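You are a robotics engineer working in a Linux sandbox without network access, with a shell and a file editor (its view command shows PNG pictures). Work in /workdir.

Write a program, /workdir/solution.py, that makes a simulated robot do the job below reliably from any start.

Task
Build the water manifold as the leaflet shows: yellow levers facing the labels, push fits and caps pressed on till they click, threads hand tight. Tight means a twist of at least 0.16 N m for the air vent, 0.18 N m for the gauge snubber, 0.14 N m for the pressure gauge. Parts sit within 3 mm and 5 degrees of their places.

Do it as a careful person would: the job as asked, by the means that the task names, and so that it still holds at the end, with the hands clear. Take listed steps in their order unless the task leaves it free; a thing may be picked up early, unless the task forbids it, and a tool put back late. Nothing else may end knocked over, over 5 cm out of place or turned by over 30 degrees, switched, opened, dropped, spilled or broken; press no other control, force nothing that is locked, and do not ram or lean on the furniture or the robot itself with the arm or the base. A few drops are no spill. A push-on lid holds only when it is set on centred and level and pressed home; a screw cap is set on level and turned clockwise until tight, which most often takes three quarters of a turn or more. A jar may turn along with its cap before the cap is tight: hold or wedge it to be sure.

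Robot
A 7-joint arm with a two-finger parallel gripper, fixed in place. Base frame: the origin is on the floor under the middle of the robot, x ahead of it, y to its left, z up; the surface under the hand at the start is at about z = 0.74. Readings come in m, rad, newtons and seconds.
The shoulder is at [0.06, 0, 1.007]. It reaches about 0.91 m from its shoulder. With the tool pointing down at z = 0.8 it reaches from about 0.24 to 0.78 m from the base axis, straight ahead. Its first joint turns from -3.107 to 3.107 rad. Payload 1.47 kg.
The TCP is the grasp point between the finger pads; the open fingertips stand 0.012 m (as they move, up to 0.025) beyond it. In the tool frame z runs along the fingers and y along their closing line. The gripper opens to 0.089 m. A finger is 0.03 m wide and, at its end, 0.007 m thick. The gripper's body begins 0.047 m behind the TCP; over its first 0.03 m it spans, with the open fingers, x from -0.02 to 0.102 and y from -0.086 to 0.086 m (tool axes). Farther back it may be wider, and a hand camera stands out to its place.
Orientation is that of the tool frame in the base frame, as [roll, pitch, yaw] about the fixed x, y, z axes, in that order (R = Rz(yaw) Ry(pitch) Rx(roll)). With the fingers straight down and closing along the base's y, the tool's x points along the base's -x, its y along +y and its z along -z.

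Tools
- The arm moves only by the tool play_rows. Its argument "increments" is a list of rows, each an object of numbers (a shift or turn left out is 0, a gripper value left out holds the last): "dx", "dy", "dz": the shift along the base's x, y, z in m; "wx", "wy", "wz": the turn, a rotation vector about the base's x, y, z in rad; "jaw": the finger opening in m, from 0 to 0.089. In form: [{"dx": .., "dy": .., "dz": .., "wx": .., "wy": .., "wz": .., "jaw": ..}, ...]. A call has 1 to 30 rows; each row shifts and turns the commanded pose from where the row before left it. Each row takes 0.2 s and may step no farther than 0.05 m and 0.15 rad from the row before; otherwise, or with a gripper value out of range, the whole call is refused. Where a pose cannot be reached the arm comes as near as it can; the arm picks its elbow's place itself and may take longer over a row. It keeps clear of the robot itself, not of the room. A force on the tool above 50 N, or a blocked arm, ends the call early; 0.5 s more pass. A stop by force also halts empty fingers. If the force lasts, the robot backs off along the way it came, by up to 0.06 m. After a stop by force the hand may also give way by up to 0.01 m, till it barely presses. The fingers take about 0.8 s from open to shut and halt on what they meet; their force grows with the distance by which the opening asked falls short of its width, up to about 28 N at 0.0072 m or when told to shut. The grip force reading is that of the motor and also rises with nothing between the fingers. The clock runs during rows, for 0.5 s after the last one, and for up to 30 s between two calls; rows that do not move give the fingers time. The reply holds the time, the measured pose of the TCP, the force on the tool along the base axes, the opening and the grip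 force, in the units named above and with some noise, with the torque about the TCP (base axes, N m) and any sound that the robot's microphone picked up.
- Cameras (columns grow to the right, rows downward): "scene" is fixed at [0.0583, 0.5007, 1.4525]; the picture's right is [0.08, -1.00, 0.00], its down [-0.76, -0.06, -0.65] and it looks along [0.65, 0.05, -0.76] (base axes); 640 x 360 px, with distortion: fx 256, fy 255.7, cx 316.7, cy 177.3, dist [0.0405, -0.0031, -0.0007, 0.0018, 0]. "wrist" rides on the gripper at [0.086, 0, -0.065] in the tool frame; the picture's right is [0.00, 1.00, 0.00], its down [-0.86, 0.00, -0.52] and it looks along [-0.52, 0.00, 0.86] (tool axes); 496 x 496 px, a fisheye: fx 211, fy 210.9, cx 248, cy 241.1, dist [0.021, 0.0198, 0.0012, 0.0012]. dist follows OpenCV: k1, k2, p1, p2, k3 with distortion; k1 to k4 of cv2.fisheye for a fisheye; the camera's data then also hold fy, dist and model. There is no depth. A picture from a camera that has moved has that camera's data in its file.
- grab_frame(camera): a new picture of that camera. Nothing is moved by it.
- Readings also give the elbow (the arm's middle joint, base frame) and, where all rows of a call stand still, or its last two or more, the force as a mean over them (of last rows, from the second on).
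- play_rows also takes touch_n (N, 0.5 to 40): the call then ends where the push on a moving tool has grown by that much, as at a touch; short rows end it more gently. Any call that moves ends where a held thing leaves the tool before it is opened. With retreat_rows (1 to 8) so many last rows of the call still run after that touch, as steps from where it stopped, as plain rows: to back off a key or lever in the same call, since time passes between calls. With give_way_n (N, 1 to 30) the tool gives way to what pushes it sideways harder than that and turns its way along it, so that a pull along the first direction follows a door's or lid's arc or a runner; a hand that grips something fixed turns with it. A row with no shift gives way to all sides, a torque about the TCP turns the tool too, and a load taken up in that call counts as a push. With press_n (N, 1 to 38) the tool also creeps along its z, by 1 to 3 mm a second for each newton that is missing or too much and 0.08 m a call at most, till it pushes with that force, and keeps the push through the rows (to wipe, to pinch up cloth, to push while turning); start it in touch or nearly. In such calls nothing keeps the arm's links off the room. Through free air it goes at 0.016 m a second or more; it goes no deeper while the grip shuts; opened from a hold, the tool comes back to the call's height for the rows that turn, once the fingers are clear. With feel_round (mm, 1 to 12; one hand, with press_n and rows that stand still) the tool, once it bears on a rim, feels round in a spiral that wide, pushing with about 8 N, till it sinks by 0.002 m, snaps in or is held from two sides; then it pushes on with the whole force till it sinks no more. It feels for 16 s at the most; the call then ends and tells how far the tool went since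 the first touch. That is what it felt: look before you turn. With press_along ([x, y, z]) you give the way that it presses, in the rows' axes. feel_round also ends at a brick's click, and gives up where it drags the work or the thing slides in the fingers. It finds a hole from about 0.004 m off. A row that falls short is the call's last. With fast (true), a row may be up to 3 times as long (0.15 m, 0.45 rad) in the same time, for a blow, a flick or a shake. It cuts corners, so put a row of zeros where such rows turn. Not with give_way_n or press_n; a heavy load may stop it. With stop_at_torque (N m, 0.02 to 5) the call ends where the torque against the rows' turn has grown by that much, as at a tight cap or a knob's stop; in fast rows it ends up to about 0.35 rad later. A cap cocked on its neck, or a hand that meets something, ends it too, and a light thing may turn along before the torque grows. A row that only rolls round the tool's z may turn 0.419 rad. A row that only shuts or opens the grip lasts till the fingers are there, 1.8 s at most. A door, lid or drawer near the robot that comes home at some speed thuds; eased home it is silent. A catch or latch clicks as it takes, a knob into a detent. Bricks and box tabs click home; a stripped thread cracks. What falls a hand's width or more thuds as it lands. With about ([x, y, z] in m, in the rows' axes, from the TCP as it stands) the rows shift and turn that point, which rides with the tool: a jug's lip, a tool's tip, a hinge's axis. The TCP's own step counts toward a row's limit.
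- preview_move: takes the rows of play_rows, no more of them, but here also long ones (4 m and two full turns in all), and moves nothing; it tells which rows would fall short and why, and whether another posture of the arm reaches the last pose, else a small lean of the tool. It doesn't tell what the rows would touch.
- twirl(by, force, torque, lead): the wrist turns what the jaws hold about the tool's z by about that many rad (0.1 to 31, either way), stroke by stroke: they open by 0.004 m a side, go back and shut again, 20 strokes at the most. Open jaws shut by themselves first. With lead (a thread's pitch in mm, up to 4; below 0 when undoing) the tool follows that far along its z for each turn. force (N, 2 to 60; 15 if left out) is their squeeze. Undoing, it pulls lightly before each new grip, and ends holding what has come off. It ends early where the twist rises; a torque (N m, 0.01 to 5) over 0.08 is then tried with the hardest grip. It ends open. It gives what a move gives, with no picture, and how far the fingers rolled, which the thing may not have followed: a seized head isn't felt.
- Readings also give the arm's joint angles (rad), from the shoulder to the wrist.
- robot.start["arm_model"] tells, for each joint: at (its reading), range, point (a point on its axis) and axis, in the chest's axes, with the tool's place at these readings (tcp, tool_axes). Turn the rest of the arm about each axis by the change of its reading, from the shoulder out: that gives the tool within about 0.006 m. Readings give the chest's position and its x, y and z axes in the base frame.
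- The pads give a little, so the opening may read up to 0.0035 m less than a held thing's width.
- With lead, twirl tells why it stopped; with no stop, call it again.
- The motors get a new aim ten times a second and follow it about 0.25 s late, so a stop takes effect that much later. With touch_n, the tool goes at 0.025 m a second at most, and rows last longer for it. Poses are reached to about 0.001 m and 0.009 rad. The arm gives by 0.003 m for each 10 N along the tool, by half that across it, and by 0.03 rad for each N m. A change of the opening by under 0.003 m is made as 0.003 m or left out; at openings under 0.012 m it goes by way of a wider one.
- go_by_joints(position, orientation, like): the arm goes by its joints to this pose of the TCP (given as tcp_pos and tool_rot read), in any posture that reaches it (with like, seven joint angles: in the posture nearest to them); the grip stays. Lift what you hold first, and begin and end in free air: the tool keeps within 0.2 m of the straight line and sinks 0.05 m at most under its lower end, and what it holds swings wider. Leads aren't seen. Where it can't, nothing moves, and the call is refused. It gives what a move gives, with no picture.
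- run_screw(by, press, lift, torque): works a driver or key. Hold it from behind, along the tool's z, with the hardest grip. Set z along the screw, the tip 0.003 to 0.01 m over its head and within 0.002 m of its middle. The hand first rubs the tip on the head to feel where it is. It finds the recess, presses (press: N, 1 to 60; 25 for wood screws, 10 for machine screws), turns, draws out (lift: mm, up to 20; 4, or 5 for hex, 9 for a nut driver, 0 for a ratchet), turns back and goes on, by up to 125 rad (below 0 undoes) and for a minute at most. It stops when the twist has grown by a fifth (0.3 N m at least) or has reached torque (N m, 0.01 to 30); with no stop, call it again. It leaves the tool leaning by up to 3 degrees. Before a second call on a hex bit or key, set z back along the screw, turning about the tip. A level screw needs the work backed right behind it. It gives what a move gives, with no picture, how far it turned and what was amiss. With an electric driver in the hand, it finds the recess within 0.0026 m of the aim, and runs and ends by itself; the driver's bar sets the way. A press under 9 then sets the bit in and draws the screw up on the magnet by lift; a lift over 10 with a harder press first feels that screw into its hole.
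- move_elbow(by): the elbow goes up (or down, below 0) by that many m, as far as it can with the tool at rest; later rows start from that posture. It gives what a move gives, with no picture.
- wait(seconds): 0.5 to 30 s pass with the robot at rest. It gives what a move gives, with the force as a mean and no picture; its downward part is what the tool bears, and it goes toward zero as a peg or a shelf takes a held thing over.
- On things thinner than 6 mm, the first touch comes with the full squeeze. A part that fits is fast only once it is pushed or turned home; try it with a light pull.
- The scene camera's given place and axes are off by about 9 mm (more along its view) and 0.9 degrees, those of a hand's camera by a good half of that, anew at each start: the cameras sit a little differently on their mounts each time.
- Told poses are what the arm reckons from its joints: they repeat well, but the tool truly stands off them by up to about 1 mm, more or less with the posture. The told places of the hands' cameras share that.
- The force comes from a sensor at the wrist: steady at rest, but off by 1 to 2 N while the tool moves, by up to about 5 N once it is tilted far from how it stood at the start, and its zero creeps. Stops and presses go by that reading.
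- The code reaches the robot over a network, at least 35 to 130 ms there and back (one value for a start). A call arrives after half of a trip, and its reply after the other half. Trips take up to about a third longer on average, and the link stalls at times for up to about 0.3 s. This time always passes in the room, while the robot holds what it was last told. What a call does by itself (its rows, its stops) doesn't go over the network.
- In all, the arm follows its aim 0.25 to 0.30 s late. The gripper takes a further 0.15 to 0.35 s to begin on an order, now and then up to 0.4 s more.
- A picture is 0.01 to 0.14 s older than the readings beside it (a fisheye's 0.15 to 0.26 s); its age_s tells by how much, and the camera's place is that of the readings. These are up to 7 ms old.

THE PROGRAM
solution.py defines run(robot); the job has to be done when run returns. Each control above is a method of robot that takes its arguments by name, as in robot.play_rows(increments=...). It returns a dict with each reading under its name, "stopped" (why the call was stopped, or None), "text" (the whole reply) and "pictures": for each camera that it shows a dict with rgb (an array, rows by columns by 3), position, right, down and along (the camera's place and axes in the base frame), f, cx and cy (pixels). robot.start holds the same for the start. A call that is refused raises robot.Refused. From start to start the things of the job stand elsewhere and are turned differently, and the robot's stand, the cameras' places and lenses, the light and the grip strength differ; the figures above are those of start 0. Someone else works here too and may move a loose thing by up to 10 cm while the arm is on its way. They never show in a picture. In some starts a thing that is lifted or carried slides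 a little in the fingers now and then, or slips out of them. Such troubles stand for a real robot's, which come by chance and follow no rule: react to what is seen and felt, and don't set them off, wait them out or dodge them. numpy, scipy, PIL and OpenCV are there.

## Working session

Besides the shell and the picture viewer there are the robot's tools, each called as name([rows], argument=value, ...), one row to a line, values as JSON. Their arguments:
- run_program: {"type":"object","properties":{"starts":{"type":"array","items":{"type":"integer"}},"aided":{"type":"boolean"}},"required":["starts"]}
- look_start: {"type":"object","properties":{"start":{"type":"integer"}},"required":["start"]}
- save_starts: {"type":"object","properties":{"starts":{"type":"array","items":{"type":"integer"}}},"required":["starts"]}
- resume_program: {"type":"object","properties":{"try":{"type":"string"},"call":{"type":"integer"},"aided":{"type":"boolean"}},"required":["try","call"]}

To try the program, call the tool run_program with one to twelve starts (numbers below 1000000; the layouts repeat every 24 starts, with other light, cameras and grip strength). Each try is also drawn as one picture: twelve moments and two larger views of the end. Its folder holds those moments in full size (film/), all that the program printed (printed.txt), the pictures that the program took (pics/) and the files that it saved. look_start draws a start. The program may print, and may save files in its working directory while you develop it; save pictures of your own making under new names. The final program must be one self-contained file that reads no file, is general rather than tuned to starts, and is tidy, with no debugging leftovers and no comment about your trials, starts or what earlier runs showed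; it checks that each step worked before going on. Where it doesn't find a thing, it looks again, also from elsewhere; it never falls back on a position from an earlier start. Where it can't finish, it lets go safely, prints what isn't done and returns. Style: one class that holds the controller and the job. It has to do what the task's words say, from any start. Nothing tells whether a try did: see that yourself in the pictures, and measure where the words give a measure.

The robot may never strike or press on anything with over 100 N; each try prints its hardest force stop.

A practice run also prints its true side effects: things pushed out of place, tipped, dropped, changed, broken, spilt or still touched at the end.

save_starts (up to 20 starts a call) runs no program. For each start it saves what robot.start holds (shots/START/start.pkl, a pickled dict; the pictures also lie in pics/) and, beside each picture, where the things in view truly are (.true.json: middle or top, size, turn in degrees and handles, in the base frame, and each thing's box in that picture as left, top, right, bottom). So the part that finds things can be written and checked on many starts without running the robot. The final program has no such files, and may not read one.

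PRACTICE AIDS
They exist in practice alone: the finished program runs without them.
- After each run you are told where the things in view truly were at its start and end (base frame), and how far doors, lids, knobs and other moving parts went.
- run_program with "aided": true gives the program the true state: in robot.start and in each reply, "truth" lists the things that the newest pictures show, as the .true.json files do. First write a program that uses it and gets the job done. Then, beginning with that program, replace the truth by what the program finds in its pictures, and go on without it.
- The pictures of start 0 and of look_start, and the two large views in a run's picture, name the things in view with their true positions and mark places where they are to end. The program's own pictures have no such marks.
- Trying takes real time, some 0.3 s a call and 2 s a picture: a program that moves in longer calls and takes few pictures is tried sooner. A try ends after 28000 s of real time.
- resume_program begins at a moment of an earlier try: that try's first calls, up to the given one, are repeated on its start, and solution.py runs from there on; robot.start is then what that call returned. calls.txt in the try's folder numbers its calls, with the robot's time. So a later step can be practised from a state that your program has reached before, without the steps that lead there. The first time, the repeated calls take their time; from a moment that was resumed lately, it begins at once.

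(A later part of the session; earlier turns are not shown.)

```bash
cd /workdir && cat src/i_job.py
```

```text
    # ---- Handling parts ----

    def in_hand(self):
        """The held part, placed by the tool's measured pose."""
        tcp, rot = self.measured()
        part = self.held.part
        part.pos, part.rot = tcp + rot @ self.held.offset, rot @ self.held.twist
        return part

    def hold(self, part, grip):
        """Note how a part sits between the closed fingers."""
        tcp, rot = self.measured()
        offset, twist = (part.pos - tcp) @ rot, rot.T @ part.rot
        offset[1] = -(twist @ grip.centre)[1]
        self.held = Record(part=part, grip=grip, offset=offset, twist=twist)

    def tool_for(self, pos, rot):
        """The tool's pose that gives the held part a pose."""
        tool = rot @ self.held.twist.T
        return pos - tool @ self.held.offset, tool

    def hover(self, pos, rot):
        self.approach(np.r_[pos[:2], max(pos[2] + 0.05, self.clear_height(pos, rot, WIDE))], rot, WIDE)

    def unmoved(self, part, views, slack):
        """Whether some views show a part where it is thought to be."""
        twin = Record(**vars(part))
        if self.locate(twin, views, 6 * MM) < SURE:
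            return False
        self.face(twin, views)
        return (np.linalg.norm(twin.pos - part.pos) < slack
                and abs(wrap(heading_of(twin.rot) - heading_of(part.rot))) < (8 if part.name == "valve" else 1.5) * DEG)

    def descend(self, part, pos, rot, gap):
        """From above a part, go down to a pose at it with the fingers at a gap."""
        above = np.r_[pos[:2], min(self.pos[2], self.clear_height(pos, rot, gap) - 0.01)]
        self.play(self.line(above, rot) + [gap], gap)
        self.settle(pos)
        if self.shift((pos[2] - self.measured()[0][2]) * UP, touch_n=5) and self.measured()[0][2] > pos[2] + 3 * MM:
            raise Trouble(f"the hand met something on its way to the {part.name}")

    def grasp(self, part, grip, pos, rot):
        """Go down to a pose and close the fingers on a part."""
        self.descend(part, pos, rot, grip.width + SLACK)
        self.play([0.0])
        if not grip.least - 3.5 * MM < self.reply["finger_gap"] < grip.width + 3.5 * MM:
            raise Trouble(f"the fingers didn't get the {part.name}")
        self.hold(part, grip)

    def push(self, way):
        """Push a part along the bench with the closed fingers."""
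        self.hover(way.tcp, way.tool)
        self.descend(way.part, way.tcp, way.tool, 0.0)
        self.shift(way.shift, touch_n=6)
        self.shift(-4 * MM * unit(way.shift))
        self.shift(0.08 * UP)

    def pick(self, way):
        """Make sure that a part is still there, in doubt from several sides, and take it."""
        part = way.part
        self.hover(way.tcp, way.tool)
        if not way.grip.pinch and not self.unmoved(part, [self.look()], 2.5 * MM):
            if not self.unmoved(part, self.look_round(part.pos + KINDS[part.name].height * UP), 1.5 * MM):
                raise Trouble(f"the {part.name} isn't where it was")
            self.hover(way.tcp, way.tool)
        self.grasp(part, way.grip, way.tcp, way.tool)
        self.loose = [other for other in self.loose if other is not part]
        self.held.origin = Record(**vars(part))
        self.play(self.line(self.pos + 0.028 * UP, step=0.01))

    def lower(self, height):
        """Lower the held part till it touches or its foot is at a height; return how far above that it is."""
        self.shift((height - self.in_hand().pos[2]) * UP, touch_n=4)
        return self.in_hand().pos[2] - height

    def bring(self, pos, rot, height):
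        """Carry the held part to some height above a place, lower it gently and line it up just above that place."""
        self.approach(*self.tool_for(pos + height * UP, rot))
        self.note(self.robot.wait(seconds=0.5))
        self.tare = np.array(self.reply["ft_force"])
        self.play(self.line(*self.tool_for(pos + height * UP, rot)))
        if self.lower(pos[2] + 4 * MM) > 2 * MM:
            self.shift(4 * MM * UP)
        self.settle(pos, self.held.offset)

    def put_down(self, spot):
        """Set the held part on the bench or in its rack; one that was pinched has to be looked for afterwards."""
        foot, pinched = KINDS[self.held.part.name].foot, self.held.grip.pinch
        if foot and not pinched:
            self.enter(np.r_[spot.pos[:2], self.origin[2] + RACK_TOP], spot.rot, RACK_TOP - foot)
        else:
            self.bring(spot.pos, spot.rot, 0.066)
        if self.lower(spot.pos[2] - 10 * MM) > 25 * MM:
            self.clutter = np.vstack([self.clutter, [*middle_of(self.in_hand())[:2], 0.02, lowest(self.in_hand())]])
            raise Trouble("the spot isn't free")
        self.ease()
        part = self.in_hand()
        self.let_go()
        if pinched:
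            self.play(self.line(self.pos + 0.08 * UP, step=0.015))
        else:
            part.pos[2], part.rot = spot.pos[2], turn(heading_of(part.rot))
            self.loose.append(part)

    # ---- Fitting ----

    def press(self, depth, force=PUSH):
        """Push straight down in steps, till a click, the force, or depth is passed; then ease off."""
        start = self.measured()[0]
        for _ in range(25):
            load, moved = self.load(), self.measured()[0] - start
            if self.clicked or load[2] > force or moved[2] < -depth:
                break
            aside = np.clip(0.3 * MM * load[:2] - 0.3 * moved[:2], -2 * MM, 2 * MM)
            self.shift(np.r_[aside, -MM * np.clip((force + 3 - load[2]) / 3, 1.5, 4)])
        self.ease()

    def enter(self, mouth, rot, depth):
        """Start the held part into or onto a mouth; where it lands on the rim, lift it and try close by."""
        self.bring(mouth, rot, 0.03)
        self.clicked, level, heights = False, self.measured()[0][2], {}
        for _ in PROBES:
            rim, best = max([mouth[2], *heights.values()]), min(heights, key=heights.get, default=None)
            probe = best if heights and heights[best] < rim - BITE else PROBES[len(heights)]
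            if heights:
                self.shift((level - self.measured()[0][2]) * UP)
                self.settle(mouth + turn(hand_heading(self.rot)) @ [*probe, 0], self.held.offset)
            left = self.lower(mouth[2] - depth)
            if left > depth - BITE - MM:
                self.press(left, 7)
            heights[probe] = self.in_hand().pos[2]
            if self.clicked or heights[probe] < rim - BITE:
                return
            level = max(level, self.measured()[0][2] + 3 * MM)
        raise Trouble(f"the {self.held.part.name} doesn't go on")

    def press_from_above(self, seat, rise):
        """Push a part home with the fingertips on its top; it stands rise above its home."""
        top = self.seated(seat).pos + (KINDS[seat.name].height + rise) * UP
        gap = {"valve": 14 * MM, "label bar": 22 * MM}.get(seat.name, 0.0)
        posts = self.obstacles(self.fitted[-1])
        posts = posts[np.linalg.norm(posts[:, :2] - top[:2], axis=1) > 0.01]
        for lean, heading in itertools.product(np.array([25, 38, 12]) * DEG, np.array([90, 75, 105, 60, 120]) * DEG):
            rot = hand(self.yaw + heading, lean)
            pos = top - rot @ [-14 * MM, 0, fingertip(gap)]
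            if self.has_room(pos, rot, gap, posts):
                break
        else:
            raise Trouble(f"the top of the {seat.name} is out of reach")
        self.travel(pos + 0.012 * UP, rot, gap)
        self.settle(pos)
        self.tare, self.clicked = np.array(self.reply["ft_force"]), False
        touched = self.shift(-(0.018 + rise) * UP, touch_n=5)
        self.press(self.measured()[0][2] - pos[2] + rise + 8 * MM)
        self.shift(0.02 * UP)
        if not touched:
            raise Trouble(f"the {seat.name} can't be felt on its seat")

    def screw_on(self, seat, stroke):
        """Turn the held part clockwise, stroke by stroke, till it is hand tight."""
        def swing(start, end):
            angles = np.linspace(start, end, int(abs(end - start) / 0.13) + 2)[1:]
            sinks = THREAD_LEAD * (done + np.maximum(angles, start)) / (2 * np.pi)
            return [(centre + turn(-angle) @ (pos - centre) - sink * UP, turn(-angle) @ rot)
                    for angle, sink in zip(angles, sinks)]

        centre, held, (pos, rot) = self.in_hand().pos, self.held, self.measured()
        idle, done, angle, patience, hard_steps = self.reply["wrist_torque"][2], 0.0, 0.0, 0, 0
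        while done + angle < MOST_TURNS * 2 * np.pi:
            if angle > stroke - 2 * DEG:
                self.held = None
                self.play([held.grip.width + SLACK, *swing(angle, 0.0), 0.0])
                self.held, done, angle = held, done + angle, 0.0
            if patience:
                self.play(swing(angle, angle + TWIST_STEP))
                angle, patience = angle + TWIST_STEP, patience - 1
            else:
                patience = 12 * self.play(swing(angle, stroke), stop_at_torque=0.2)
                angle = wrap(hand_heading(rot) - hand_heading(self.rot))
            twist = self.reply["wrist_torque"][2] - idle
            hard_steps += twist > seat.twist + SPARE_TWIST / 2
            if twist > seat.twist + SPARE_TWIST or hard_steps > 16:
                self.ease()
                return done + angle
            if twist > 0.16:
                patience = 8
        raise Trouble(f"the {seat.name} doesn't get tight")

    def take_hold(self, seat, part):
        """Grip a part that sits on its seat so that it can be turned there; return the way to do so."""
        others = self.obstacles(self.fitted[SEATS.index(seat)])
        way = self.plan(part, part if seat.twist else self.seated(seat), others, sweep=seat.twist > 0)
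        if not way:
            raise Trouble(f"the {seat.name} is out of reach")
        rot = turn(heading_of(way.rot) - heading_of(part.rot)) @ way.tool if seat.twist else way.tool
        pos = tcp_at(part, way.grip, rot)
        self.hover(pos, rot)
        self.tare = np.array(self.reply["ft_force"])
        self.grasp(part, way.grip, pos, rot)
        return way

    def slide_on(self, way):
        """Lower the bar along the risers till the palm is just above them."""
        self.play(self.line(*self.tool_for(way.pos + 0.011 * UP, way.low_rot), step=0.005), touch_n=6)
        self.ease()

    def square_lever(self, seat):
        """See to it that the lever of the valve on a seat faces the labels."""
        for attempt in range(ATTEMPTS):
            valve, home = self.see_seat(seat), self.seated(seat)
            if abs(wrap(heading_of(valve.rot) - self.yaw)) < (2.0 + 0.5 * attempt) * DEG:
                return
            valve.pos = home.pos
            self.take_hold(seat, valve)
            self.play(self.line(*self.tool_for(self.in_hand().pos, home.rot)))
            self.let_go()
        raise Trouble("a lever doesn't stay facing the labels")

    def see_seat(self, seat):
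        """Look at a seat from the front, and lay its part's outline on what is there."""
        part = self.seated(seat)
        view = self.look_from(seat.along, -0.10, seat.home + KINDS[seat.name].height + 0.12, 0)
        for span in (12 * MM, 3 * MM):
            part.sureness = self.adjust(part, [view], [span * UP, 2 * MM * part.rot[:, 0]])
        if part.name == "label bar":
            part.sureness = self.label_likeness(part, view) ** 2
        else:
            part.sureness *= self.likeness(part, [view])
        if part.name == "valve":
            for span in (20 * DEG, 3 * DEG):
                self.adjust(part, [view], turns=[span * UP], lever=True)
        return part

    def inspect(self, seat):
        part = self.see_seat(seat)
        if part.sureness < SURE_ON_SEAT:
            raise Trouble(f"the {seat.name} isn't to be seen on its seat")
        return part

    def install(self, seat, way):
        """Put the held part on its seat, and fasten it as far as the grip can."""
        self.enter(self.on_bench([seat.along, 0, seat.entry]), way.rot, min(seat.entry - seat.home, 0.022))
        if seat.twist:
            self.screw_on(seat, way.stroke)
        elif seat.name == "label bar":
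            self.slide_on(way)
        else:
            self.press(self.in_hand().pos[2] - way.pos[2] + 9 * MM)
        self.fast = self.clicked or seat.twist > 0
        self.let_go()
        self.fitted.append(self.seated(seat, 0.01))

    def finish(self, seat):
        """Check the part that was last put on, and do what it still lacks."""
        part = self.inspect(seat)
        rise = max(0.0, part.pos[2] - self.seated(seat).pos[2])
        if seat.twist and not self.fast:
            self.screw_on(seat, self.take_hold(seat, part).stroke)
            self.let_go()
        elif not self.fast and (seat.name != "label bar" or rise > 2 * MM):
            self.press_from_above(seat, rise)
            if not self.clicked and self.inspect(seat).pos[2] > self.seated(seat).pos[2] + 2.5 * MM:
                raise Trouble(f"the {seat.name} doesn't go home")
        self.fast = True
        self.fitted[-1] = self.seated(seat)
        if seat.name == "valve" or "riser" in seat.name:
            self.square_lever(next(other for other in SEATS if (other.name, other.along) == ("valve", seat.along)))

    # ---- The job ----

    def surveys(self, *views):
        """Views of the whole bench; then, if more are wanted, these and as many from other places."""
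        for aside, turned in ((0.0, 0), (0.04, -35)):
            views = [*views, *(self.look_from(x + aside, y + aside, z, heading + turned * np.sign(heading or 1), lean)
                               for x, y, z, heading, lean in SURVEY[::-1 if turned else 1])]
            yield views
            if not any(map(self.missing, KINDS)):
                return

    def take_stock(self):
        """Find the manifold, the parts and whatever else stands on the bench."""
        for views in self.surveys(self.find_manifold()):
            if not self.chart:
                self.calibrate(views)
                if self.fit_manifold(views) < SURE:
                    raise Trouble("the manifold's stubs aren't to be seen")
                self.map_bench(views)
            self.loose = []
            self.loose = self.find_parts(views, self.layers_of(views))
        self.chart.parts = [Record(**vars(part)) for part in self.loose]
        self.fixtures = np.vstack([self.manifold_posts(), self.rack_posts()])
        self.map_clutter()

    def look_again(self):
        """See which parts still stand where they stood, and search for the others."""
        for number, views in enumerate(self.surveys()):
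            kept = [number > 0 or self.stands(part) and self.unmoved(part, self.nearest(views, part), 1.5 * MM)
                    for part in self.loose]
            guesses = [part for part, keep in zip(self.loose, kept) if not keep]
            self.loose, layers = list(itertools.compress(self.loose, kept)), self.layers_of(views)
            found = self.find_parts(views, layers)
            self.loose += [part for part in found if part.name not in SKINS]
            self.find_strays(views, [part for part in guesses + found if part.name in SKINS], layers)
        rack = self.rack_posts()
        if len(rack) and max(gap_between(post[None], self.fixtures) for post in rack) > 0:
            self.fixtures = np.vstack([self.manifold_posts(), rack])

    def get_clear(self):
        """Stand down what is in the hand, or leave it where it is stuck, and lift the hand."""
        self.ease()
        if self.held and not self.shift(0.03 * UP, touch_n=12):
            back = self.held.grip.pinch or KINDS[self.held.part.name].foot
            self.put_down(self.held.origin if back else self.plan_down())
        else:
            self.ease()
            self.let_go()
        self.shift(0.08 * UP, touch_n=15)

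    def recover(self, step):
        """Get clear after a mishap; unless the step's part is on its seat, look at the bench anew."""
        self.fast &= len(self.fitted) > step
        self.get_clear()
        self.fitted[step:] = [self.seated(SEATS[step], 0.02)]
        try:
            self.inspect(SEATS[step])
        except Trouble:
            self.fitted.pop()
            self.look_again()

    def fetch(self, seat):
        """Take a part for a seat, standing parts up or moving them aside first if need be; return the way to fit it."""
        for _ in range(MOST_MOVES):
            way = self.next_move(seat)
            try:
                (self.pick if way.grip else self.push)(way)
            except Trouble:
                self.failed.append(way)
                raise
            if way.grip:
                if np.linalg.norm((way.pos - self.seated(seat).pos)[:2]) < 3 * MM:
                    return way
                self.put_down(way)
            if not way.grip or way.grip.pinch:
                self.look_again()
        raise Trouble(f"no {seat.name} can be got at")

    def fit(self, step):
        seat = SEATS[step]
        for attempt in range(ATTEMPTS):
            try:
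                if attempt:
                    self.recover(step)
                if len(self.fitted) == step:
                    self.install(seat, self.fetch(seat))
                return self.finish(seat)
            except (Trouble, self.robot.Refused) as trouble:
                print(f"Trouble with the {seat.name}: {trouble}.")
        raise Trouble(f"the {seat.name} couldn't be fitted")

    def run(self):
        step = 0
        try:
            self.take_stock()
            for step in range(len(SEATS)):
                self.fit(step)
            print("The manifold is built.")
        except (Trouble, self.robot.Refused) as trouble:
            print(f"Stopped: {trouble}. Not done: {', '.join(seat.name for seat in SEATS[step:])}.")
            self.get_clear()
        self.look_from(0, -0.16, 0.34, 0)


def run(robot):
    Fitter(robot).run()
```

```bash
cd /workdir && cat src/h_plan.py src/c_tool.py src/b_geom.py; cat t75.py t76.py
```

```text
    # ---- Planning ----

    def seated(self, seat, rise=0.0):
        """A part as it stands when it is home, or some way above that."""
        return Record(name=seat.name, pos=self.on_bench([seat.along, 0, seat.home + rise]), rot=turn(self.yaw))

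    def has_room(self, pos, rot, gap, posts):
        """Whether the empty hand reaches a pose and can come down to it between some posts."""
        return (self.postures(pos + [[0, 0, 0], [0, 0, 0.03]], np.array([rot, rot]))[1].all()
                and clearance((pos + hand_points(0.0, gap) @ rot.T)[None], posts)[0] > TIGHT * MM)

    def room(self, part, posts, grip, headings):
        """For each heading, the millimetres of room round the hand that holds a part; below zero if out of reach."""
        width, rots = grip.width, hand(headings, grip.lean)
        tcp = tcp_at(part, grip, rots)
        kind, reach = KINDS[part.name], np.linalg.norm(posts[:, :2] - part.pos[:2], axis=1) + posts[:, 2]
        posts = posts[(reach > kind.width / 2 + MM) | (posts[:, 3] > part.pos[2] + kind.height + 0.03)]
        if part.name == "valve" and not grip.flat:
            posts = np.vstack([posts, posts_of(part)[-3:]])
        room = np.full(len(headings), -1.0)
        free = np.flatnonzero((abs(np.sin(headings - heading_of(part.rot))) < 0.01) | (not grip.flat))
        room[free] = clearance(tcp[free, None] + hand_points(width, width + SLACK) @ rots[free].transpose(0, 2, 1), posts)
        free = np.flatnonzero(room > 0)
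        room[free[~self.in_reach(tcp[free], rots[free])]] = -1
        return room / MM

    def within_grasp(self, part, posts, room=TIGHT):
        return any(self.room(part, posts, grip, heading_of(part.rot) + HEADINGS).max() >= room
                   for grip in KINDS[part.name].grips)

    def plan(self, part, goal, posts, sweep=False):
        """The cheapest way to take a part to a goal, or None; with sweep there must be room to screw it on."""
        headings, goal_headings, best = heading_of(part.rot) + HEADINGS, heading_of(goal.rot) + HEADINGS, None
        askew, goal_askew = (abs(wrap(angles - self.polar(thing.pos)[1]))
                             for angles, thing in ((headings, part), (goal_headings, goal)))
        for grip in KINDS[part.name].grips:
            if best and best.cost < grip.cost + 1:
                break
            if grip.flat and goal.pos[2] > self.origin[2] + 0.02:
                continue
            pick_cost = room_cost(self.room(part, posts, grip, headings)) + 0.5 * askew + grip.cost
            if np.isinf(pick_cost.min()):
                continue
            goal_room = self.room(goal, posts, grip, goal_headings)
            for strides, stride_cost in ((16, 0.0), (12, 1.0), (8, 3.0), (5, 6.0)) if sweep else ((0, 0.0),):
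                goal_cost = room_cost(np.min([np.roll(goal_room, k) for k in range(strides + 1)], 0))
                costs = pick_cost[:, None] + goal_cost + np.roll(goal_askew, strides // 2) + stride_cost
                if part.name in ("valve", "label bar"):
                    costs[~np.eye(len(HEADINGS), dtype=bool)] = np.inf
                i, j = np.unravel_index(costs.argmin(), costs.shape)
                if costs[i, j] < (best.cost if best else np.inf):
                    best = make_way(part, grip, headings[i], pos=goal.pos, cost=costs[i, j], stroke=strides * HEADINGS[1],
                                    rot=turn(goal_headings[j] - headings[i]) @ part.rot)
        return best

    def plan_fit(self, part, seat, posts):
        if seat.name != "label bar":
            return self.plan(part, self.seated(seat), posts, sweep=seat.twist > 0)
        goal, grip, ways = self.seated(seat), KINDS[seat.name].grips[0], []
        sides, rolls = np.array([0, np.pi]), np.arange(0, 11) * DEG
        for side, room in zip(sides, self.room(part, posts, grip, heading_of(part.rot) + sides)):
            rots = rotation(np.outer(rolls, goal.rot[:, 0])) @ hand(self.yaw + side, grip.lean)
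            high, low = (rolls[self.postures(tcp_at(goal, grip, rots) + rise * UP, rots)[1]]
                         for rise in (seat.entry - seat.home + 0.012, 0.01))
            if room >= TIGHT and len(high) and len(low):
                high, low = (rotation(angles[0] * goal.rot[:, 0]) @ goal.rot for angles in (high, low))
                ways.append(make_way(part, grip, heading_of(part.rot) + side, pos=goal.pos, rot=high, low_rot=low,
                                     cost=np.arccos(high[2, 2]) / DEG + 20 / room))
        return min(ways, key=lambda way: way.cost, default=None)

    def free_spots(self, part):
        """Places on the bench with much room round them and in easy reach, the best first."""
        grid = self.bench_grid(CELL)[::4, ::4][self.chart.inland[::4, ::4] > 0.035]
        posts = self.obstacles(part)
        length = np.linspace(-0.11, 0.11, 9) if part.name == "label bar" else [0.0]
        gaps = np.min([np.linalg.norm(grid[:, None, :2] + along * turn(self.yaw)[:2, 0] - posts[:, :2], axis=2)
                       for along in length], 0) - posts[:, 2] - KINDS[part.name].width / 2
        room = (gaps - 0.4 * np.maximum(posts[:, 3] - self.origin[2] - 0.04, 0)).min(1)
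        along, across, _ = ((grid - self.origin) @ turn(self.yaw)).T
        score = (np.minimum(room, 0.04) - 0.2 * np.maximum(abs(self.polar(grid)[0] - 0.52) - 0.08, 0)
                 - 0.3 * np.maximum(across + 0.13, 0) - 0.02 * np.linalg.norm(grid - part.pos, axis=1))
        score[(gaps.min(1) < 0.008) | (abs(along) + max(length) > 0.3)] = -1
        score[np.linalg.norm(grid - part.pos, axis=1) < 0.02] = -1
        spots = []
        while len(spots) < 8 and score.max() > -1:
            spots.append(grid[score.argmax()])
            score[np.linalg.norm(grid - spots[-1], axis=1) < 0.03] = -1
        return spots

    def plan_aside(self, part):
        """A way to move a part to a free spot from which it can be fitted later, or None."""
        posts, seat = self.obstacles(part), self.open_seats(part.name)[0]
        if self.within_grasp(part, posts):
            for pos, yaw in itertools.product(self.free_spots(part), (0, 60, -60) if part.name == "valve" else (0,)):
                spot = Record(name=part.name, pos=pos, rot=turn(self.yaw + yaw * DEG))
                way = self.plan(part, spot, posts)
                if way and self.plan_fit(spot, seat, self.obstacles_at(seat, part)):
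                    return way
        return None

    def plan_down(self):
        """A free spot on which to stand the part in the hand."""
        part, grip, posts = self.held.part, self.held.grip, self.obstacles()
        for pos, yaw in itertools.product(self.free_spots(part), np.array([0, 60, -60, 120, -120, 180]) * DEG):
            spot = Record(name=part.name, pos=pos, rot=turn(self.yaw + yaw))
            if self.room(spot, posts, grip, hand_heading(spot.rot @ self.held.twist.T)[None])[0] > TIGHT:
                return spot
        raise Trouble(f"there is no room to put the {part.name} down")

    def open_seats(self, name):
        return [seat for seat in SEATS[len(self.fitted):] if seat.name == name]

    def obstacles_at(self, seat, part):
        """The posts that will stand when it is a seat's turn, leaving out the part meant for it."""
        coming = SEATS[len(self.fitted):SEATS.index(seat)]
        used = [other for other in self.loose if any(other.name == earlier.name for earlier in coming)]
        return np.vstack([self.obstacles(part, *used), *(posts_of(self.seated(earlier)) for earlier in coming)])

    def plan_clearing(self, part):
        """A way to move a neighbour aside so that the hand gets at a part, or None."""
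        def frees(group):
            posts = self.obstacles(part, *group)
            return self.within_grasp(part, posts) if self.stands(part) else self.pinches(part, 90, posts)

        near = [other for other in self.loose if other is not part and not KINDS[other.name].foot and self.stands(other)
                and gap_between(posts_of(other), posts_of(part)) < 0.09]
        for count in (1, 2, 3) if frees(near) and not frees([]) else ():
            for group in filter(frees, itertools.combinations(near, count)):
                for other in group:
                    if way := self.plan_aside(other):
                        return way
        return None

    def moves(self, seat):
        """Yield what may be done next, or None where there is no way to do it; the most pressing first."""
        standing = [part for part in self.loose if self.stands(part)]
        for part in self.loose:
            if not self.stands(part) and (part.name == seat.name or not KINDS[part.name].foot):
                yield self.plan_rescue(part) or self.plan_clearing(part)
        for part in standing:
            if not self.within_grasp(part, self.obstacles_at(self.open_seats(part.name)[-1], part), TIGHT + 1):
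                yield part.name == seat.name and self.plan_fit(part, seat, self.obstacles(part)) or self.plan_aside(part)
        parts = [part for part in standing if part.name == seat.name]
        ways = [self.plan_fit(part, seat, self.obstacles(part)) for part in parts]
        yield min(filter(None, ways), key=lambda way: way.cost, default=None)
        yield from map(self.plan_aside, parts)
        yield from map(self.plan_clearing, parts)
        yield from (self.plan_rescue(part) for part in parts if part.name in SKINS)
        yield from (self.plan_push(part) for part in self.loose if part.name == seat.name)

    def next_move(self, seat):
        """The way to fit a part on the seat, or else to move one first."""
        if way := next(filter(None, self.moves(seat)), None):
            return way
        self.failed.clear()
        raise Trouble(f"there is no {seat.name} within grasp")


def hand(heading, lean, roll=0.0):
    """The tool's rotation: the camera's side faces the heading, the fingers lean that way and roll to the left."""
    tilt = rotation([roll, 0, 0]) @ rotation([0, -lean, 0])
    return rotation(np.multiply.outer(heading, UP)) @ tilt @ np.diag([1.0, -1.0, -1.0])


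def hand_heading(rot):
    return np.arctan2(rot[..., 0, 1], -rot[..., 1, 1])


def fingertip(gap):
    """How far the fingers reach beyond the TCP."""
    return MM * np.interp(gap / MM, [0, 25, 40, 60, 89], [24.5, 25.4, 24.3, 21.2, 12.3])


@functools.cache
def hand_points(narrow, wide):
    """Points on the hand's underside and flanks, in the tool frame, as the fingers move between two gaps."""
    inner, outer, tip = narrow / 2 / MM, wide / 2 / MM, fingertip(narrow) / MM
    links = 50 + 0.8 * outer
    boxes = [(-15, 15, inner, outer + 7, tip - 18, tip, 5), (-15, 15, inner, outer + 13, -15, tip - 18, 6),
             (-15, 15, outer + 13, outer + 22, -25, -15, 8), (-12, 12, outer + 22, (outer + 22 + links) / 2, -45, -34, 9),
             (-10, 10, 50, links, -75, -45, 10), (-20, 28, 0, 50, -80, -46, 12), (-31, 35, 0, 50, -130, -80, 16),
             (-53, -31, 0, 16, -115, -80, 12), (35, 68, 0, 7, -115, -85, 12), (68, 108, 0, 18, -95, -55, 12),
             (-42, 42, 0, 42, -260, -130, 21)]
    points = []
    for *limits, step in boxes:
        x, y, z = np.meshgrid(*(np.linspace(low, high, int(np.ceil((high - low) / step)) + 1)
                                for low, high in zip(limits[::2], limits[1::2])))
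        shell = (z == z.max()) | (x == x.min()) | (x == x.max())
        points += [np.c_[x[shell], side * y[shell], z[shell]] for side in (-1, 1)]
    return MM * np.vstack(points)


@functools.cache
def part_points(name, lever=True):
    """Points round a part's edges, in its own frame."""
    if name == "label bar":
        return np.array([(x, y, 0) for x in np.linspace(*BAR[:, 0], 21) for y in BAR[:, 1]])
    points = [circle(radius, height, count=16)[0] for radius, low, high in KINDS[name].drums
              for height in np.linspace(low, high, 2 + int((high - low) / 0.02))]
    return np.vstack(points + [list(itertools.product(*LEVER.T))] * (lever and name == "valve"))


def clearance(points, posts, enough=0.02):
    """For each set of points, how near it gets to the posts on coming straight down."""
    room = np.full(len(points), enough)
    if not len(points):
        return room
    posts = posts[((posts[:, :2] + posts[:, 2:3] + enough > points[..., :2].min((0, 1)))
                   & (posts[:, :2] - posts[:, 2:3] - enough < points[..., :2].max((0, 1)))).all(1)]
    x, y, z = np.float32(np.moveaxis(points[:, np.argsort(points[..., 2].min(0))], -1, 0))
    for post_x, post_y, radius, top in np.float32(posts):
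        n = np.searchsorted(z.min(0), top + enough)
        aside = np.sqrt((x[:, :n] - post_x) ** 2 + (y[:, :n] - post_y) ** 2) - radius
        room = np.minimum(room, np.maximum(aside, z[:, :n] - top).min(1, initial=enough))
    return room


def room_cost(room):
    """What it costs to work with so many millimetres of room."""
    return np.where(room < TIGHT, np.inf, 20 / np.clip(room, TIGHT, 10) - 2)


def lift_needed(points, posts, margin=0.018):
    """How far some points have to rise to pass over the posts."""
    near = np.linalg.norm(points[:, None, :2] - posts[:, :2], axis=2) < posts[:, 2] + margin
    return (posts[:, 3] + margin - points[:, 2:])[near].max(initial=-1.0)


def tcp_at(part, grip, rot):
    """Where the TCP is when the hand, turned to rot, has a grip on a part."""
    tip = fingertip(grip.width)
    back = (tip - 12 * MM) * np.sin(grip.lean) + grip.ahead
    height = grip.height + tip * np.cos(grip.lean) + 14.5 * MM * np.sin(grip.lean)
    return part.pos + part.rot @ grip.centre + rot @ (np.array([-back, 0, height]) @ hand(0.0, grip.lean))


def make_way(part, grip, heading, **goal):
    """A way to move a part: the tool's pose that takes it, and the pose that the part is to get."""
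    tool = hand(heading, grip.lean)
    return Record(part=part, grip=grip, tcp=tcp_at(part, grip, tool), tool=tool, **goal)


def turn(angle):
    """The rotation about the vertical."""
    c, s = np.cos(angle), np.sin(angle)
    return np.array([[c, -s, 0.0], [s, c, 0.0], [0.0, 0.0, 1.0]])


def rotation(vector):
    return Rotation.from_rotvec(vector).as_matrix()


def rotation_vector(matrix):
    return Rotation.from_matrix(matrix).as_rotvec()


def heading_of(matrix):
    """The direction of a frame's x axis, seen from above."""
    return np.arctan2(matrix[1, 0], matrix[0, 0])


def wrap(angle):
    return (angle + np.pi) % (2 * np.pi) - np.pi


def unit(vectors):
    return vectors / (np.linalg.norm(vectors, axis=-1, keepdims=True) + 1e-12)


def project(view, points):
    """The pixels at which a view shows points of the base frame."""
    x, y, z = np.moveaxis((points - view.eye) @ view.axes.T, -1, 0)
    lens, k = view.lens, view.lens["dist"]
    if lens["model"] == "fisheye":
        r = np.hypot(x, y) + 1e-9
        t = np.arctan2(r, z)
        scale = t * np.polyval([k[3], k[2], k[1], k[0], 1.0], t * t) / r
    else:
        z = np.maximum(z, 0.3 * np.hypot(x, y) + 1e-6)
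        scale = np.polyval([k[4], k[1], k[0], 1.0], (x * x + y * y) / z**2) / z
    return np.stack([x * scale * lens["f"] + lens["cx"], y * scale * lens["fy"] + lens["cy"]], -1)


def fisheye_rays(lens, pixels):
    """The directions of pixels in the axes of a fisheye camera."""
    xy = (pixels - [lens["cx"], lens["cy"]]) / [lens["f"], lens["fy"]]
    angles = np.linspace(0.0, 1.5, 600)
    radii = angles * np.polyval([*lens["dist"][3::-1], 1.0], angles**2)
    t = np.interp(np.linalg.norm(xy, axis=-1), radii, angles)[..., None]
    return np.concatenate([unit(xy) * np.sin(t), np.cos(t)], -1)


def sample(image, pixels):
    """The values of an image at pixels given as rows by columns by 2; zero outside it."""
    return cv2.remap(image, pixels.astype(np.float32), None, cv2.INTER_LINEAR)


def blur(image, sigma):
    return cv2.GaussianBlur(image, (0, 0), sigma)


def tones(rgb):
    """Log brightness, red against green and blue against green."""
    r, g, b = np.moveaxis(np.log(rgb.astype(np.float32) + 10), -1, 0)
    return np.stack([(r + g + b) / 3, r - g, b - g], -1)


def resemblance(tints, tint):
    """How like a tint some tints are, from 0 to 1, allowing for shade."""
    misfit = (tints - np.float32(tint)) / TINT_SPREAD
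    misfit[..., 0] = np.maximum(misfit[..., 0], misfit[..., 0] / -1.6)
    return 1 / (1 + (misfit**2).sum(-1))


def median_where(values, valid):
    """The median over the first axis of the valid values."""
    ordered = np.sort(np.where(valid[..., None], values, np.float32(9)), 0)
    count = valid.sum(0)[None, ..., None]
    return sum(np.take_along_axis(ordered, np.maximum(count - k, 0) // 2, 0)[0] for k in (0, 1)) / 2


def edge_tensor(rgb):
    """Per pixel, the products of the x and y slopes of brightness and colour."""
    r, g, b = np.moveaxis(blur(rgb.astype(np.float32), 0.7), -1, 0)
    grey = (r + g + b) / 3
    dy, dx = np.gradient(np.dstack([grey, 1.5 * (r - g), 1.5 * (b - g)]), axis=(0, 1))
    tensor = np.dstack([(dx * dx).sum(2), 2 * (dx * dy).sum(2), (dy * dy).sum(2)])
    return tensor / (blur(grey, 5)[..., None] + 15) ** 2
# synthetic strays that have rolled against something
from off import *
import t67,copy
def base(run):
    A=pics(run)[:17]; st=states(run)[0]; f=Fitter(Record(start=START)); st.pop('n'); vars(f).update(st)
    V=[state(r,A[-1])[1] for r in A[:16]]; parts=f.chart.parts; f.map_bench(V); f.chart.parts=f.loose=parts; f.fitted=[]; f.map_clutter(); f.chart.views=None
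    return f
def case(f,rng):
    step=rng.integers(20); f.fitted=[f.seated(s) for s in SEATS[:step]]; f.failed=[]; f.loose=[Record(**vars(p)) for p in f.chart.parts]
    for s in SEATS[:step+1]:
        c=[i for i,p in enumerate(f.loose) if p.name==s.name]; src=f.loose.pop(c[rng.integers(len(c))])
    name=s.name
    if name=='label bar': return None
    posts=f.obstacles()
    for _ in range(200):
        t=min(1,rng.random()*1.5); pos=(1-t)*src.pos+t*f.seated(s).pos+rng.normal(size=3)*.05; pos[2]=.74; yaw=rng.random()*6.28
        if rng.random()<.5: yaw=f.yaw+rng.normal()*.05+np.pi*rng.integers(2)
        p=resting(name,pos,turn(yaw)@rotation([0,np.pi/2,0])@turn(np.pi*rng.integers(2))); d=turn(yaw)[:,1]*rng.choice([-1,1])*.002
        if gap_between(posts_of(p),posts)<0: continue
        for k in range(60):
            if gap_between(posts_of(p)+[*d,0],posts)<-.001: return step,p
            p.pos=p.pos+d
if __name__=='__main__':
  for run in sys.argv[1:]:
    f=base('027_start'+run)
    for i in range(16):
        c=case(f,np.random.default_rng(int(run)*100+i))
        if not c: continue
        step,p=c; f.loose=[q for q in f.loose if q.name!=p.name]+[p]; t0=time.time(); hold=f.loose
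        try: w=f.next_move(SEATS[step]); s='PUSH %s'%(w.shift@turn(f.yaw)*1e3).round(0) if not w.grip else 'pinch c%.0f'%w.cost if w.part is p else 'move '+w.part.name
        except Trouble: s='NONE'
        print(run,i,step,desc(f,p),s,'%.0fs'%(time.time()-t0),flush=True)
from t75 import *
N=[('146',5),('146',15),('150',13),('150',14),('150',15),('152',4),('152',9),('152',14)]
def get(run,i,F={}):
    if run not in F: F[run]=base('027_start'+run)
    f=F[run]; step,p=case(f,np.random.default_rng(int(run)*100+i)); f.loose.append(p); return f,step,p
if __name__=='__main__':
  ims=[]
  for run,i in N:
    f,step,p=get(run,i); im=plot(f,[p]); u,n,_=B(f,middle_of(p)); im=cv2.copyMakeBorder(im,150,150,150,150,0,value=(255,255,255))
    x,y=int(u+430+150),int(300-n-100+150); c=im[y-130:y+130,x-160:x+160].copy()
    cv2.putText(c,'%s %d %s r%.2f'%(run,i,desc(f,p),f.polar(p.pos)[0]),(2,12),0,.38,(200,0,0)); cv2.rectangle(c,(0,0),(319,259),(0,160,0)); ims.append(c)
  tile(ims,4)
```

```bash
cd /workdir && cat src/g_stray.py src/g_parts.py
```

```text
    # ---- Finding parts that have fallen ----

    def known_posts(self):
        return np.vstack([self.fixtures, *map(posts_of, self.loose + self.fitted)])

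    def changed_cells(self, layers):
        """The cells of the fine grid that look different from the first survey, by row and column."""
        change = np.linalg.norm((layers(self.tints_at, LEVEL) - self.chart.tints) / TINT_SPREAD, axis=2)
        changed = cv2.dilate((blur(np.minimum(change, 2), 2) > 0.8).astype(np.uint8), np.ones((7, 7)))
        return 2 * np.argwhere(changed[::2, ::2])

    def likely_poses(self, name, layers):
        """Where and how a round part may lie, by its outline and its skin as seen from above; a few of each sort."""
        def gathered(layer, points):
            x, y, z = np.round(points / [CELL / 2, CELL / 2, LEVEL]).astype(int).T
            return np.array([layer(level * LEVEL).take(flat + offset, 0, mode="clip")
                             for level, offset in zip(z, y * grid.shape[1] + x)])

        @functools.cache
        def tint_layer(tint, height):
            return resemblance(layers(self.tints_at, height), tint).ravel()

        @functools.cache
        def slant_layer(height):
            return blur(np.dstack(layers(self.slants_at, height)), 0.8).reshape(-1, 2)

        grid, cells, above = self.bench_grid(CELL / 2), self.changed_cells(layers), Record(eye=UP)
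        flat, places = cells @ [grid.shape[1], 1], grid[tuple(cells.T)]
        floor = tops_near(places, self.known_posts(), -2 * MM) - self.origin[2]
        yaws = np.arange(0, 2 * np.pi, min(0.25, 7 * MM / KINDS[name].height))
        parts = []
        for sort in REST_POSES + [[(11, KINDS[name].foot / MM)]] * (KINDS[name].foot > 0):
            poses = [resting(name, lift * MM * UP, turn(yaw) @ rotation([0, tilt * DEG, 0]))
                     for tilt, lift in sort for yaw in (yaws if tilt % 180 else [0.0])]
            scores = []
            for part in poses:
                points, tangents = (values[::4] for values in part_outline(part, above)[1:])
                x, y, _ = tangents.T
                edges = np.einsum("pck,kp->c", gathered(slant_layer, points), np.float32([y * y - x * x, -2 * x * y]))
                bands = [gathered(functools.partial(tint_layer, tint), skin[::1 + len(skin) // 12]).mean(0)
                         for skin, tint in skin_seen(part, above.eye) if len(skin)]
                scores.append(np.maximum(edges / len(points), 0.02) * np.exp(np.log(bands).mean(0))
                              * (floor < middle_of(part)[2]))
            choice, best = np.argmax(scores, 0), np.max(scores, 0)
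            for _ in range(4 if len(best) else 0):
                peak = best.argmax()
                part = poses[choice[peak]]
                parts.append(Record(name=name, pos=places[peak] + turn(self.yaw) @ part.pos, rot=turn(self.yaw) @ part.rot))
                best[np.linalg.norm(places - places[peak], axis=1) < 15 * MM] = 0
        return parts

    def skin_likeness(self, part, views):
        """How well the tints on a round part agree with its skin, from 0 to 1."""
        logs, weights = [-9.0], [1e-6]
        for band in zip(*(skin_seen(part, view.eye) for view in views)):
            matches = [resemblance(self.tints_in(view, points), tint) for view, (points, tint) in zip(views, band)]
            if len(matches := np.concatenate(matches)):
                logs.append(np.log(matches.mean()))
                weights.append(min(len(matches), 12 * len(views)))
        return np.exp(np.average(logs, weights=weights))

    def tints_in(self, view, points):
        """The tints of those of some points that a view shows."""
        if not len(points):
            return np.zeros((0, 3))
        pixels = project(view, points[None])
        return sample(view.tones, pixels)[sample(view.mask, pixels) > 0.99] - self.wood

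    def wrong_way_round(self, cap, views):
        """Whether a cap's dark bore shows at the end that is taken for its top, or not at its foot."""
        kind, votes = KINDS[cap.name], 0.0
        for view, (height, side) in itertools.product(views, ((0.0, -1), (kind.height, 1))):
            facing = side * cap.rot[:, 2] @ unit(view.eye - cap.pos)
            rim, bore = (self.tints_in(view, cap.pos + circle(share * kind.rim[0], height)[0] @ cap.rot.T)[:, 0]
                         for share in (0.8, 0.3))
            if facing > 0.3 and len(rim) and len(bore):
                votes += side * facing * np.clip(np.median(rim) - np.median(bore) - 0.2, -0.2, 0.4)
        return votes > 0

    def rate(self, part, views, strength):
        """Put a cap the right way round, and note how sure a pose is; lying parts show weaker edges."""
        if "cap" in part.name and self.wrong_way_round(part, views):
            part = flipped(part)
        part.sureness = strength * self.skin_likeness(part, views) * (1 + 0.6 * np.hypot(*part.rot[:2, 2]) ** 2)
        return part

    def settle_pose(self, guess, views):
        """The pose near a guess that best fits the views: at rest on the bench, unless another is clearly better."""
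        part, axis, kind = Record(**vars(guess)), guess.rot[:, 2], KINDS[guess.name]
        side = unit(np.cross(UP, axis) + 1e-6 * part.rot[:, 0])
        shifts, angle = 4 * MM * np.array([side, np.cross(side, UP), UP]), min(0.25, 7 * MM / kind.height)
        part = self.rate(part, views, self.adjust(part, views, shifts[:2], [angle * UP] * int(abs(axis[2]) < 0.999)))
        free = Record(**vars(part))
        for share in (1.0, 0.5):
            self.adjust(free, views, share * shifts[1:], [share * 12 * DEG * side])
            strength = self.adjust(free, views, share * shifts[:2], [share * angle * np.cross(axis, side)])
        free.pos[2] += max(0.0, self.origin[2] - lowest(free))
        free = self.rate(free, views, 0.8 * strength)
        if free.rot[2, 2] > 0.999 and abs(free.pos[2] - self.origin[2] - kind.foot) < 3 * MM:
            free.pos = np.r_[middle_of(free)[:2], self.origin[2] + kind.foot]
            free.rot = turn(heading_of(free.rot))
        at_rest = lowest(part) < self.origin[2] + kind.foot * axis[2] + MM and abs(axis[2]) * np.hypot(*axis[:2]) < 0.01
        return part if at_rest and part.sureness > free.sureness else free

    def in_the_clear(self, part):
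        """Whether a part's axis keeps out of all that is known to be on the bench."""
        axis = part.pos + np.linspace(0.1, 0.9, 12)[:, None] * KINDS[part.name].height * part.rot[:, 2]
        if in_rack(part):
            return all(np.linalg.norm(part.pos - other.pos) > 0.015 for other in self.loose)
        return lift_needed(axis, self.known_posts(), -MM) < 0

    def foreign(self, part):
        """Whether the first survey showed the same where a part seems to be, though all of its kind stood elsewhere."""
        if (sum(other.name == part.name for other in self.chart.parts) < KINDS[part.name].count
                or any(gap_between(posts_of(part), posts_of(other)) < 0 for other in self.chart.parts)):
            return False
        before = self.settle_pose(part, self.nearest(self.chart.views, part))
        return before.sureness > 0.6 * part.sureness

    def stands(self, part):
        """Whether a part stands upright on the bench or in its rack."""
        return part.rot[2, 2] > 0.999 and abs(part.pos[2] - self.origin[2] - KINDS[part.name].foot) < MM

    def missing(self, name):
        return len(self.open_seats(name)) - sum(part.name == name for part in self.loose)

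    def find_strays(self, views, guesses, layers):
        """Look for the missing round parts in any pose, and make sure of each from close by."""
        guesses = guesses + [guess for name in SKINS if self.missing(name) for guess in self.likely_poses(name, layers)]
        guesses = [self.settle_pose(guess, self.nearest(views, guess)) for guess in guesses]
        guesses, misses = sorted(guesses, key=lambda guess: -guess.sureness), 0
        while misses < 4:
            guesses = [guess for guess in guesses
                       if self.missing(guess.name) and guess.sureness > SURE / 2 and self.in_the_clear(guess)]
            if not guesses:
                break
            best, middle = guesses[0], middle_of(guesses[0])
            near = np.array([np.linalg.norm(middle_of(guess) - middle) < 0.02 for guess in guesses])
            rivals, guesses = (list(itertools.compress(guesses, chosen)) for chosen in (near, ~near))
            if self.foreign(best):
                continue
            close = self.look_round(middle) + self.nearest(views, best, 3)
            part = max((self.settle_pose(rival, close) for rival in [flipped(best), *rivals[:6]]),
                       key=lambda rival: rival.sureness)
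            if part.sureness > SURE:
                self.face(part, close)
                self.loose.append(part)
            else:
                misses += 1

    # ---- Finding the parts ----

    @staticmethod
    def glance(view, grid):
        """The pixels of a grid of points in a view, and which of them it sees from well above."""
        pixels = project(view, grid)
        return pixels, (sample(view.mask, pixels) > 0.99) & (unit(view.eye - grid)[..., 2] > 0.6)

    def tints_at(self, views, grid):
        """The tints that most of the views show at a grid of points."""
        pixels, valid = zip(*(self.glance(view, grid) for view in views))
        return median_where(np.array([sample(v.tones, p) for v, p in zip(views, pixels)]), np.array(valid)) - self.wood

    def slants_at(self, views, grid):
        """The mean direction of the edges that the views show at a level grid, as a doubled angle's vector."""
        total, count = 0.0, 0.5
        for view in views:
            pixels, valid = self.glance(view, grid)
            xx, xy, yy = np.moveaxis(edge_tensor(sample(view.lens["rgb"], pixels)), -1, 0)
            total, count = total + np.array([xx - yy, xy]) * valid / (xx + yy + 0.001), count + valid
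        return (total / count).astype(np.float32)

    def map_bench(self, views):
        """Find the wood's tint, the bench's extent and what covers it."""
        self.wood = 0.0
        self.wood = np.median(self.tints_at(views, self.bench_grid(0.01, area=(-0.3, 0.3, -0.28, 0.06))), (0, 1))
        tints = blur(self.tints_at(views, self.bench_grid(CELL, 5 * MM)), 0.7)
        bare = ((abs(tints[..., 1]) < 0.1) & (abs(tints[..., 2] + 0.05) < 0.15)).astype(np.uint8)
        bare = cv2.morphologyEx(bare, cv2.MORPH_OPEN, np.ones((5, 5)))
        _, labels, stats, _ = cv2.connectedComponentsWithStats(bare)
        bare = (labels == 1 + stats[1:, cv2.CC_STAT_AREA].argmax()).astype(np.uint8)
        top = cv2.fillConvexPoly(np.zeros_like(bare), cv2.convexHull(cv2.findNonZero(bare)), 1)
        others = (tints[..., 2] > 0.1) | (bare == 0) & (np.arange(*BENCH[:2], CELL) > OTHER_THINGS)
        self.chart = Record(others=others, inland=CELL * cv2.distanceTransform(top, cv2.DIST_L2, 5),
                            covered=CELL * cv2.distanceTransform(1 - bare, cv2.DIST_L2, 5),
                            views=views, tints=self.tints_at(views, self.bench_grid(CELL / 2, LEVEL)))

    def map_clutter(self):
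        """Make posts of the leaflet and the other things on the bench that aren't part of the job."""
        grid = self.bench_grid(CELL)
        apart = tops_near(grid, self.known_posts(), 16 * MM) == 0
        clutter = (self.chart.others & apart & (self.chart.inland > 10 * MM)).astype(np.uint8)
        clutter = cv2.morphologyEx(clutter, cv2.MORPH_CLOSE, np.ones((7, 7)))
        _, labels, stats, _ = cv2.connectedComponentsWithStats(clutter)
        clutter = (clutter > 0) & (stats[labels, cv2.CC_STAT_AREA] > (0.03 / CELL) ** 2)
        behind = (grid - self.origin) @ turn(self.yaw)[:, 1] > 0.04
        leaflet = labels == np.bincount(labels[clutter & behind], minlength=1).argmax()
        tops = np.clip(np.cumsum(clutter & behind, 0) * CELL / np.tan(LEAFLET_LEAN) + 5 * MM, 0.045 * ~leaflet, 0.28)
        posts = np.dstack([grid[..., :2], np.full_like(tops, 2.5 * CELL), grid[..., 2] + tops])
        self.clutter = posts[::3, ::3][clutter[::3, ::3]]

    def likely_places(self, name, layers):
        """Where on the bench a kind's rim and tints show best, the likeliest first."""
        kind = KINDS[name]
        x, y = np.meshgrid(*[np.arange(-18, 19) * CELL / 2] * 2)
        radius = np.hypot(x, y) + 1e-9
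        ring = np.exp(-((radius - kind.rim[0]) / (CELL / 2)) ** 2)
        score = np.maximum(0.02, sum(cv2.filter2D(slant, -1, ring / ring.sum() * weight / radius**2) for slant, weight
                                     in zip(layers(self.slants_at, kind.foot + kind.rim[1]), (x * x - y * y, 2 * x * y))))
        for inner, outer, height, tint in kind.tints:
            zone = (radius >= inner) & (radius <= outer)
            match = resemblance(layers(self.tints_at, kind.foot + height), tint)
            score *= abs(cv2.filter2D(match, -1, zone / zone.sum())) ** (1 / len(kind.tints))
        peaks = (score == cv2.dilate(score, np.ones((11, 11)))) & (cv2.resize(self.chart.covered, score.shape[::-1]) < 0.033)
        peaks &= np.arange(*BENCH[:2], CELL / 2) < WORKPLACE[1]
        return self.bench_grid(CELL / 2, kind.foot)[peaks][np.argsort(-score[peaks])]

    def likeness(self, part, views):
        """How well the tints at a part's place agree with its kind, from 0 to 1."""
        matches = []
        for inner, outer, height, tint in KINDS[part.name].tints:
            points = np.array([circle(radius, height, along, 16)[0] for radius in np.linspace(inner, outer, 3)
                               for along in (BAR_HOLES if part.name == "label bar" else [0.0])])
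            points = part.pos + points @ part.rot.T
            matches.append(max(resemblance(self.tints_at([view], points), tint).mean() for view in views))
        return np.prod(matches) ** (1 / len(matches))

    def label_likeness(self, bar, view):
        """How well the bar's front shows two red labels and then three blue ones, from 0 to 1."""
        points = bar.pos + (LABEL + BAR_HOLES[:, None, None] * [1, 0, 0]) @ bar.rot.T
        tints = sample(view.tones, project(view, points)) - self.wood
        return np.median([np.quantile(resemblance(label, tint), 0.85)
                          for label, tint in zip(tints, (RED, RED, BLUE, BLUE, BLUE))])

    @staticmethod
    def nearest(views, part, count=5):
        """The views that show a part best."""
        views = [view for view in views if sample(view.mask, project(view, part.pos)[None, None])[0, 0] > 0.99]
        return sorted(views, key=lambda view: np.linalg.norm(view.eye - part.pos))[:count]

    @staticmethod
    def adjust(part, views, shifts=(), turns=(), lever=False):
        """Lay a part's outline on the edges in the views, and return how strong they are there.

        shifts holds vectors as long as the part may move either way, turns holds rotation vectors.
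        """
        pivot = middle_of(part)
        amounts, strength = fit_outline(
            [part_outline(part, view, lever) for view in views],
            lambda points: [*shifts, *(np.cross(axis, points - pivot) for axis in turns)])
        twist = rotation(amounts[len(shifts):] @ np.reshape(turns, (-1, 3)))
        part.pos = pivot + twist @ (part.pos - pivot) + amounts[:len(shifts)] @ np.reshape(shifts, (-1, 3))
        part.rot = twist @ part.rot
        return strength

    def face(self, part, views):
        """Turn a valve to where its yellow lever shows, and the bar to where its holes and labels show."""
        yaws, axis = np.arange(0, 360, 3) * DEG, part.rot[:, 2]
        base = part.rot if part.name == "valve" else np.eye(3)

        def tints(points):
            return self.tints_at(views, part.pos + np.array([MM * np.array(points) @ (base @ turn(yaw)).T for yaw in yaws]))

        if part.name == "valve":
            lever = tints([(x, -20.5, z) for x in (-4, -2, 0, 2, 4) for z in (44, 50, 56)])
            yellowest = yaws[resemblance(lever, YELLOW).mean(1).argmax()]
            trials = [Record(name=part.name, pos=part.pos, rot=base @ turn(yellowest + k * 12 * DEG)) for k in range(-3, 4)]
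            part.rot = max(trials, key=lambda trial: self.adjust(trial, views, turns=[7 * DEG * axis], lever=True)).rot
            self.adjust(part, views, turns=[3 * DEG * axis], lever=True)
        elif part.name == "label bar":
            holes = resemblance(tints([(x, y, 14) for x in BAR_HOLES / MM for y in (-4, 0, 4)]), HOLE)
            white = resemblance(tints([(x, y, 14) for x in (-75, -25, 25, 75) for y in (-8, 0, 8)]), WHITE)
            part.rot = turn(yaws[(holes.mean(1) * white.mean(1)).argmax()])
            self.adjust(part, views, turns=[3 * DEG * UP])
            yaws = heading_of(part.rot) + np.array([0, np.pi])
            labels = tints([(x, y, 14) for x in (-100, -50, 50, 100) for y in (-15, -14, -13, 13, 14, 15)])
            redness = labels[..., 1] - labels[..., 2]
            part.rot = turn(yaws[(redness[:, :12].sum(1) - redness[:, 12:].sum(1)).argmax()])

    def locate(self, part, views, span):
        """Place a standing part exactly, within span of where it is thought to be; return how sure that is."""
        views = self.nearest(views, part)
        if not views:
            return 0.0
        turns = [span / 0.1 * UP] * (part.name == "label bar")
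        strength = self.adjust(part, views, span * np.eye(3)[:2], turns)
        return strength * self.likeness(part, views)

    def layers_of(self, views):
        """A function that gives a measure of the views on the fine grid at any height."""
        return functools.cache(lambda measure, height: measure(views, self.bench_grid(CELL / 2, height)))

    def find_parts(self, views, layers):
        """Those of the missing parts that stand upright in the views."""
        candidates = []
        for name in filter(self.missing, KINDS):
            for pos in self.likely_places(name, layers)[:7 if name == "label bar" else KINDS[name].count + 3]:
                part = Record(name=name, pos=pos, rot=np.eye(3))
                if name == "label bar":
                    self.face(part, views)
                part.sureness = self.locate(part, views, 3 * MM)
                candidates.append(part)
        parts = []
        for part in sorted(candidates, key=lambda candidate: -candidate.sureness):
            if (part.sureness > SURE and sum(other.name == part.name for other in parts) < self.missing(part.name)
                    and (abs((part.pos - self.origin) @ turn(self.yaw))[:2] > PLATE).any()
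                    and all(gap_between(posts_of(part), posts_of(other)) > -4 * MM for other in parts + self.loose)):
                parts.append(part)
                if part.name == "valve":
                    self.face(part, self.nearest(views, part))
        return parts
```

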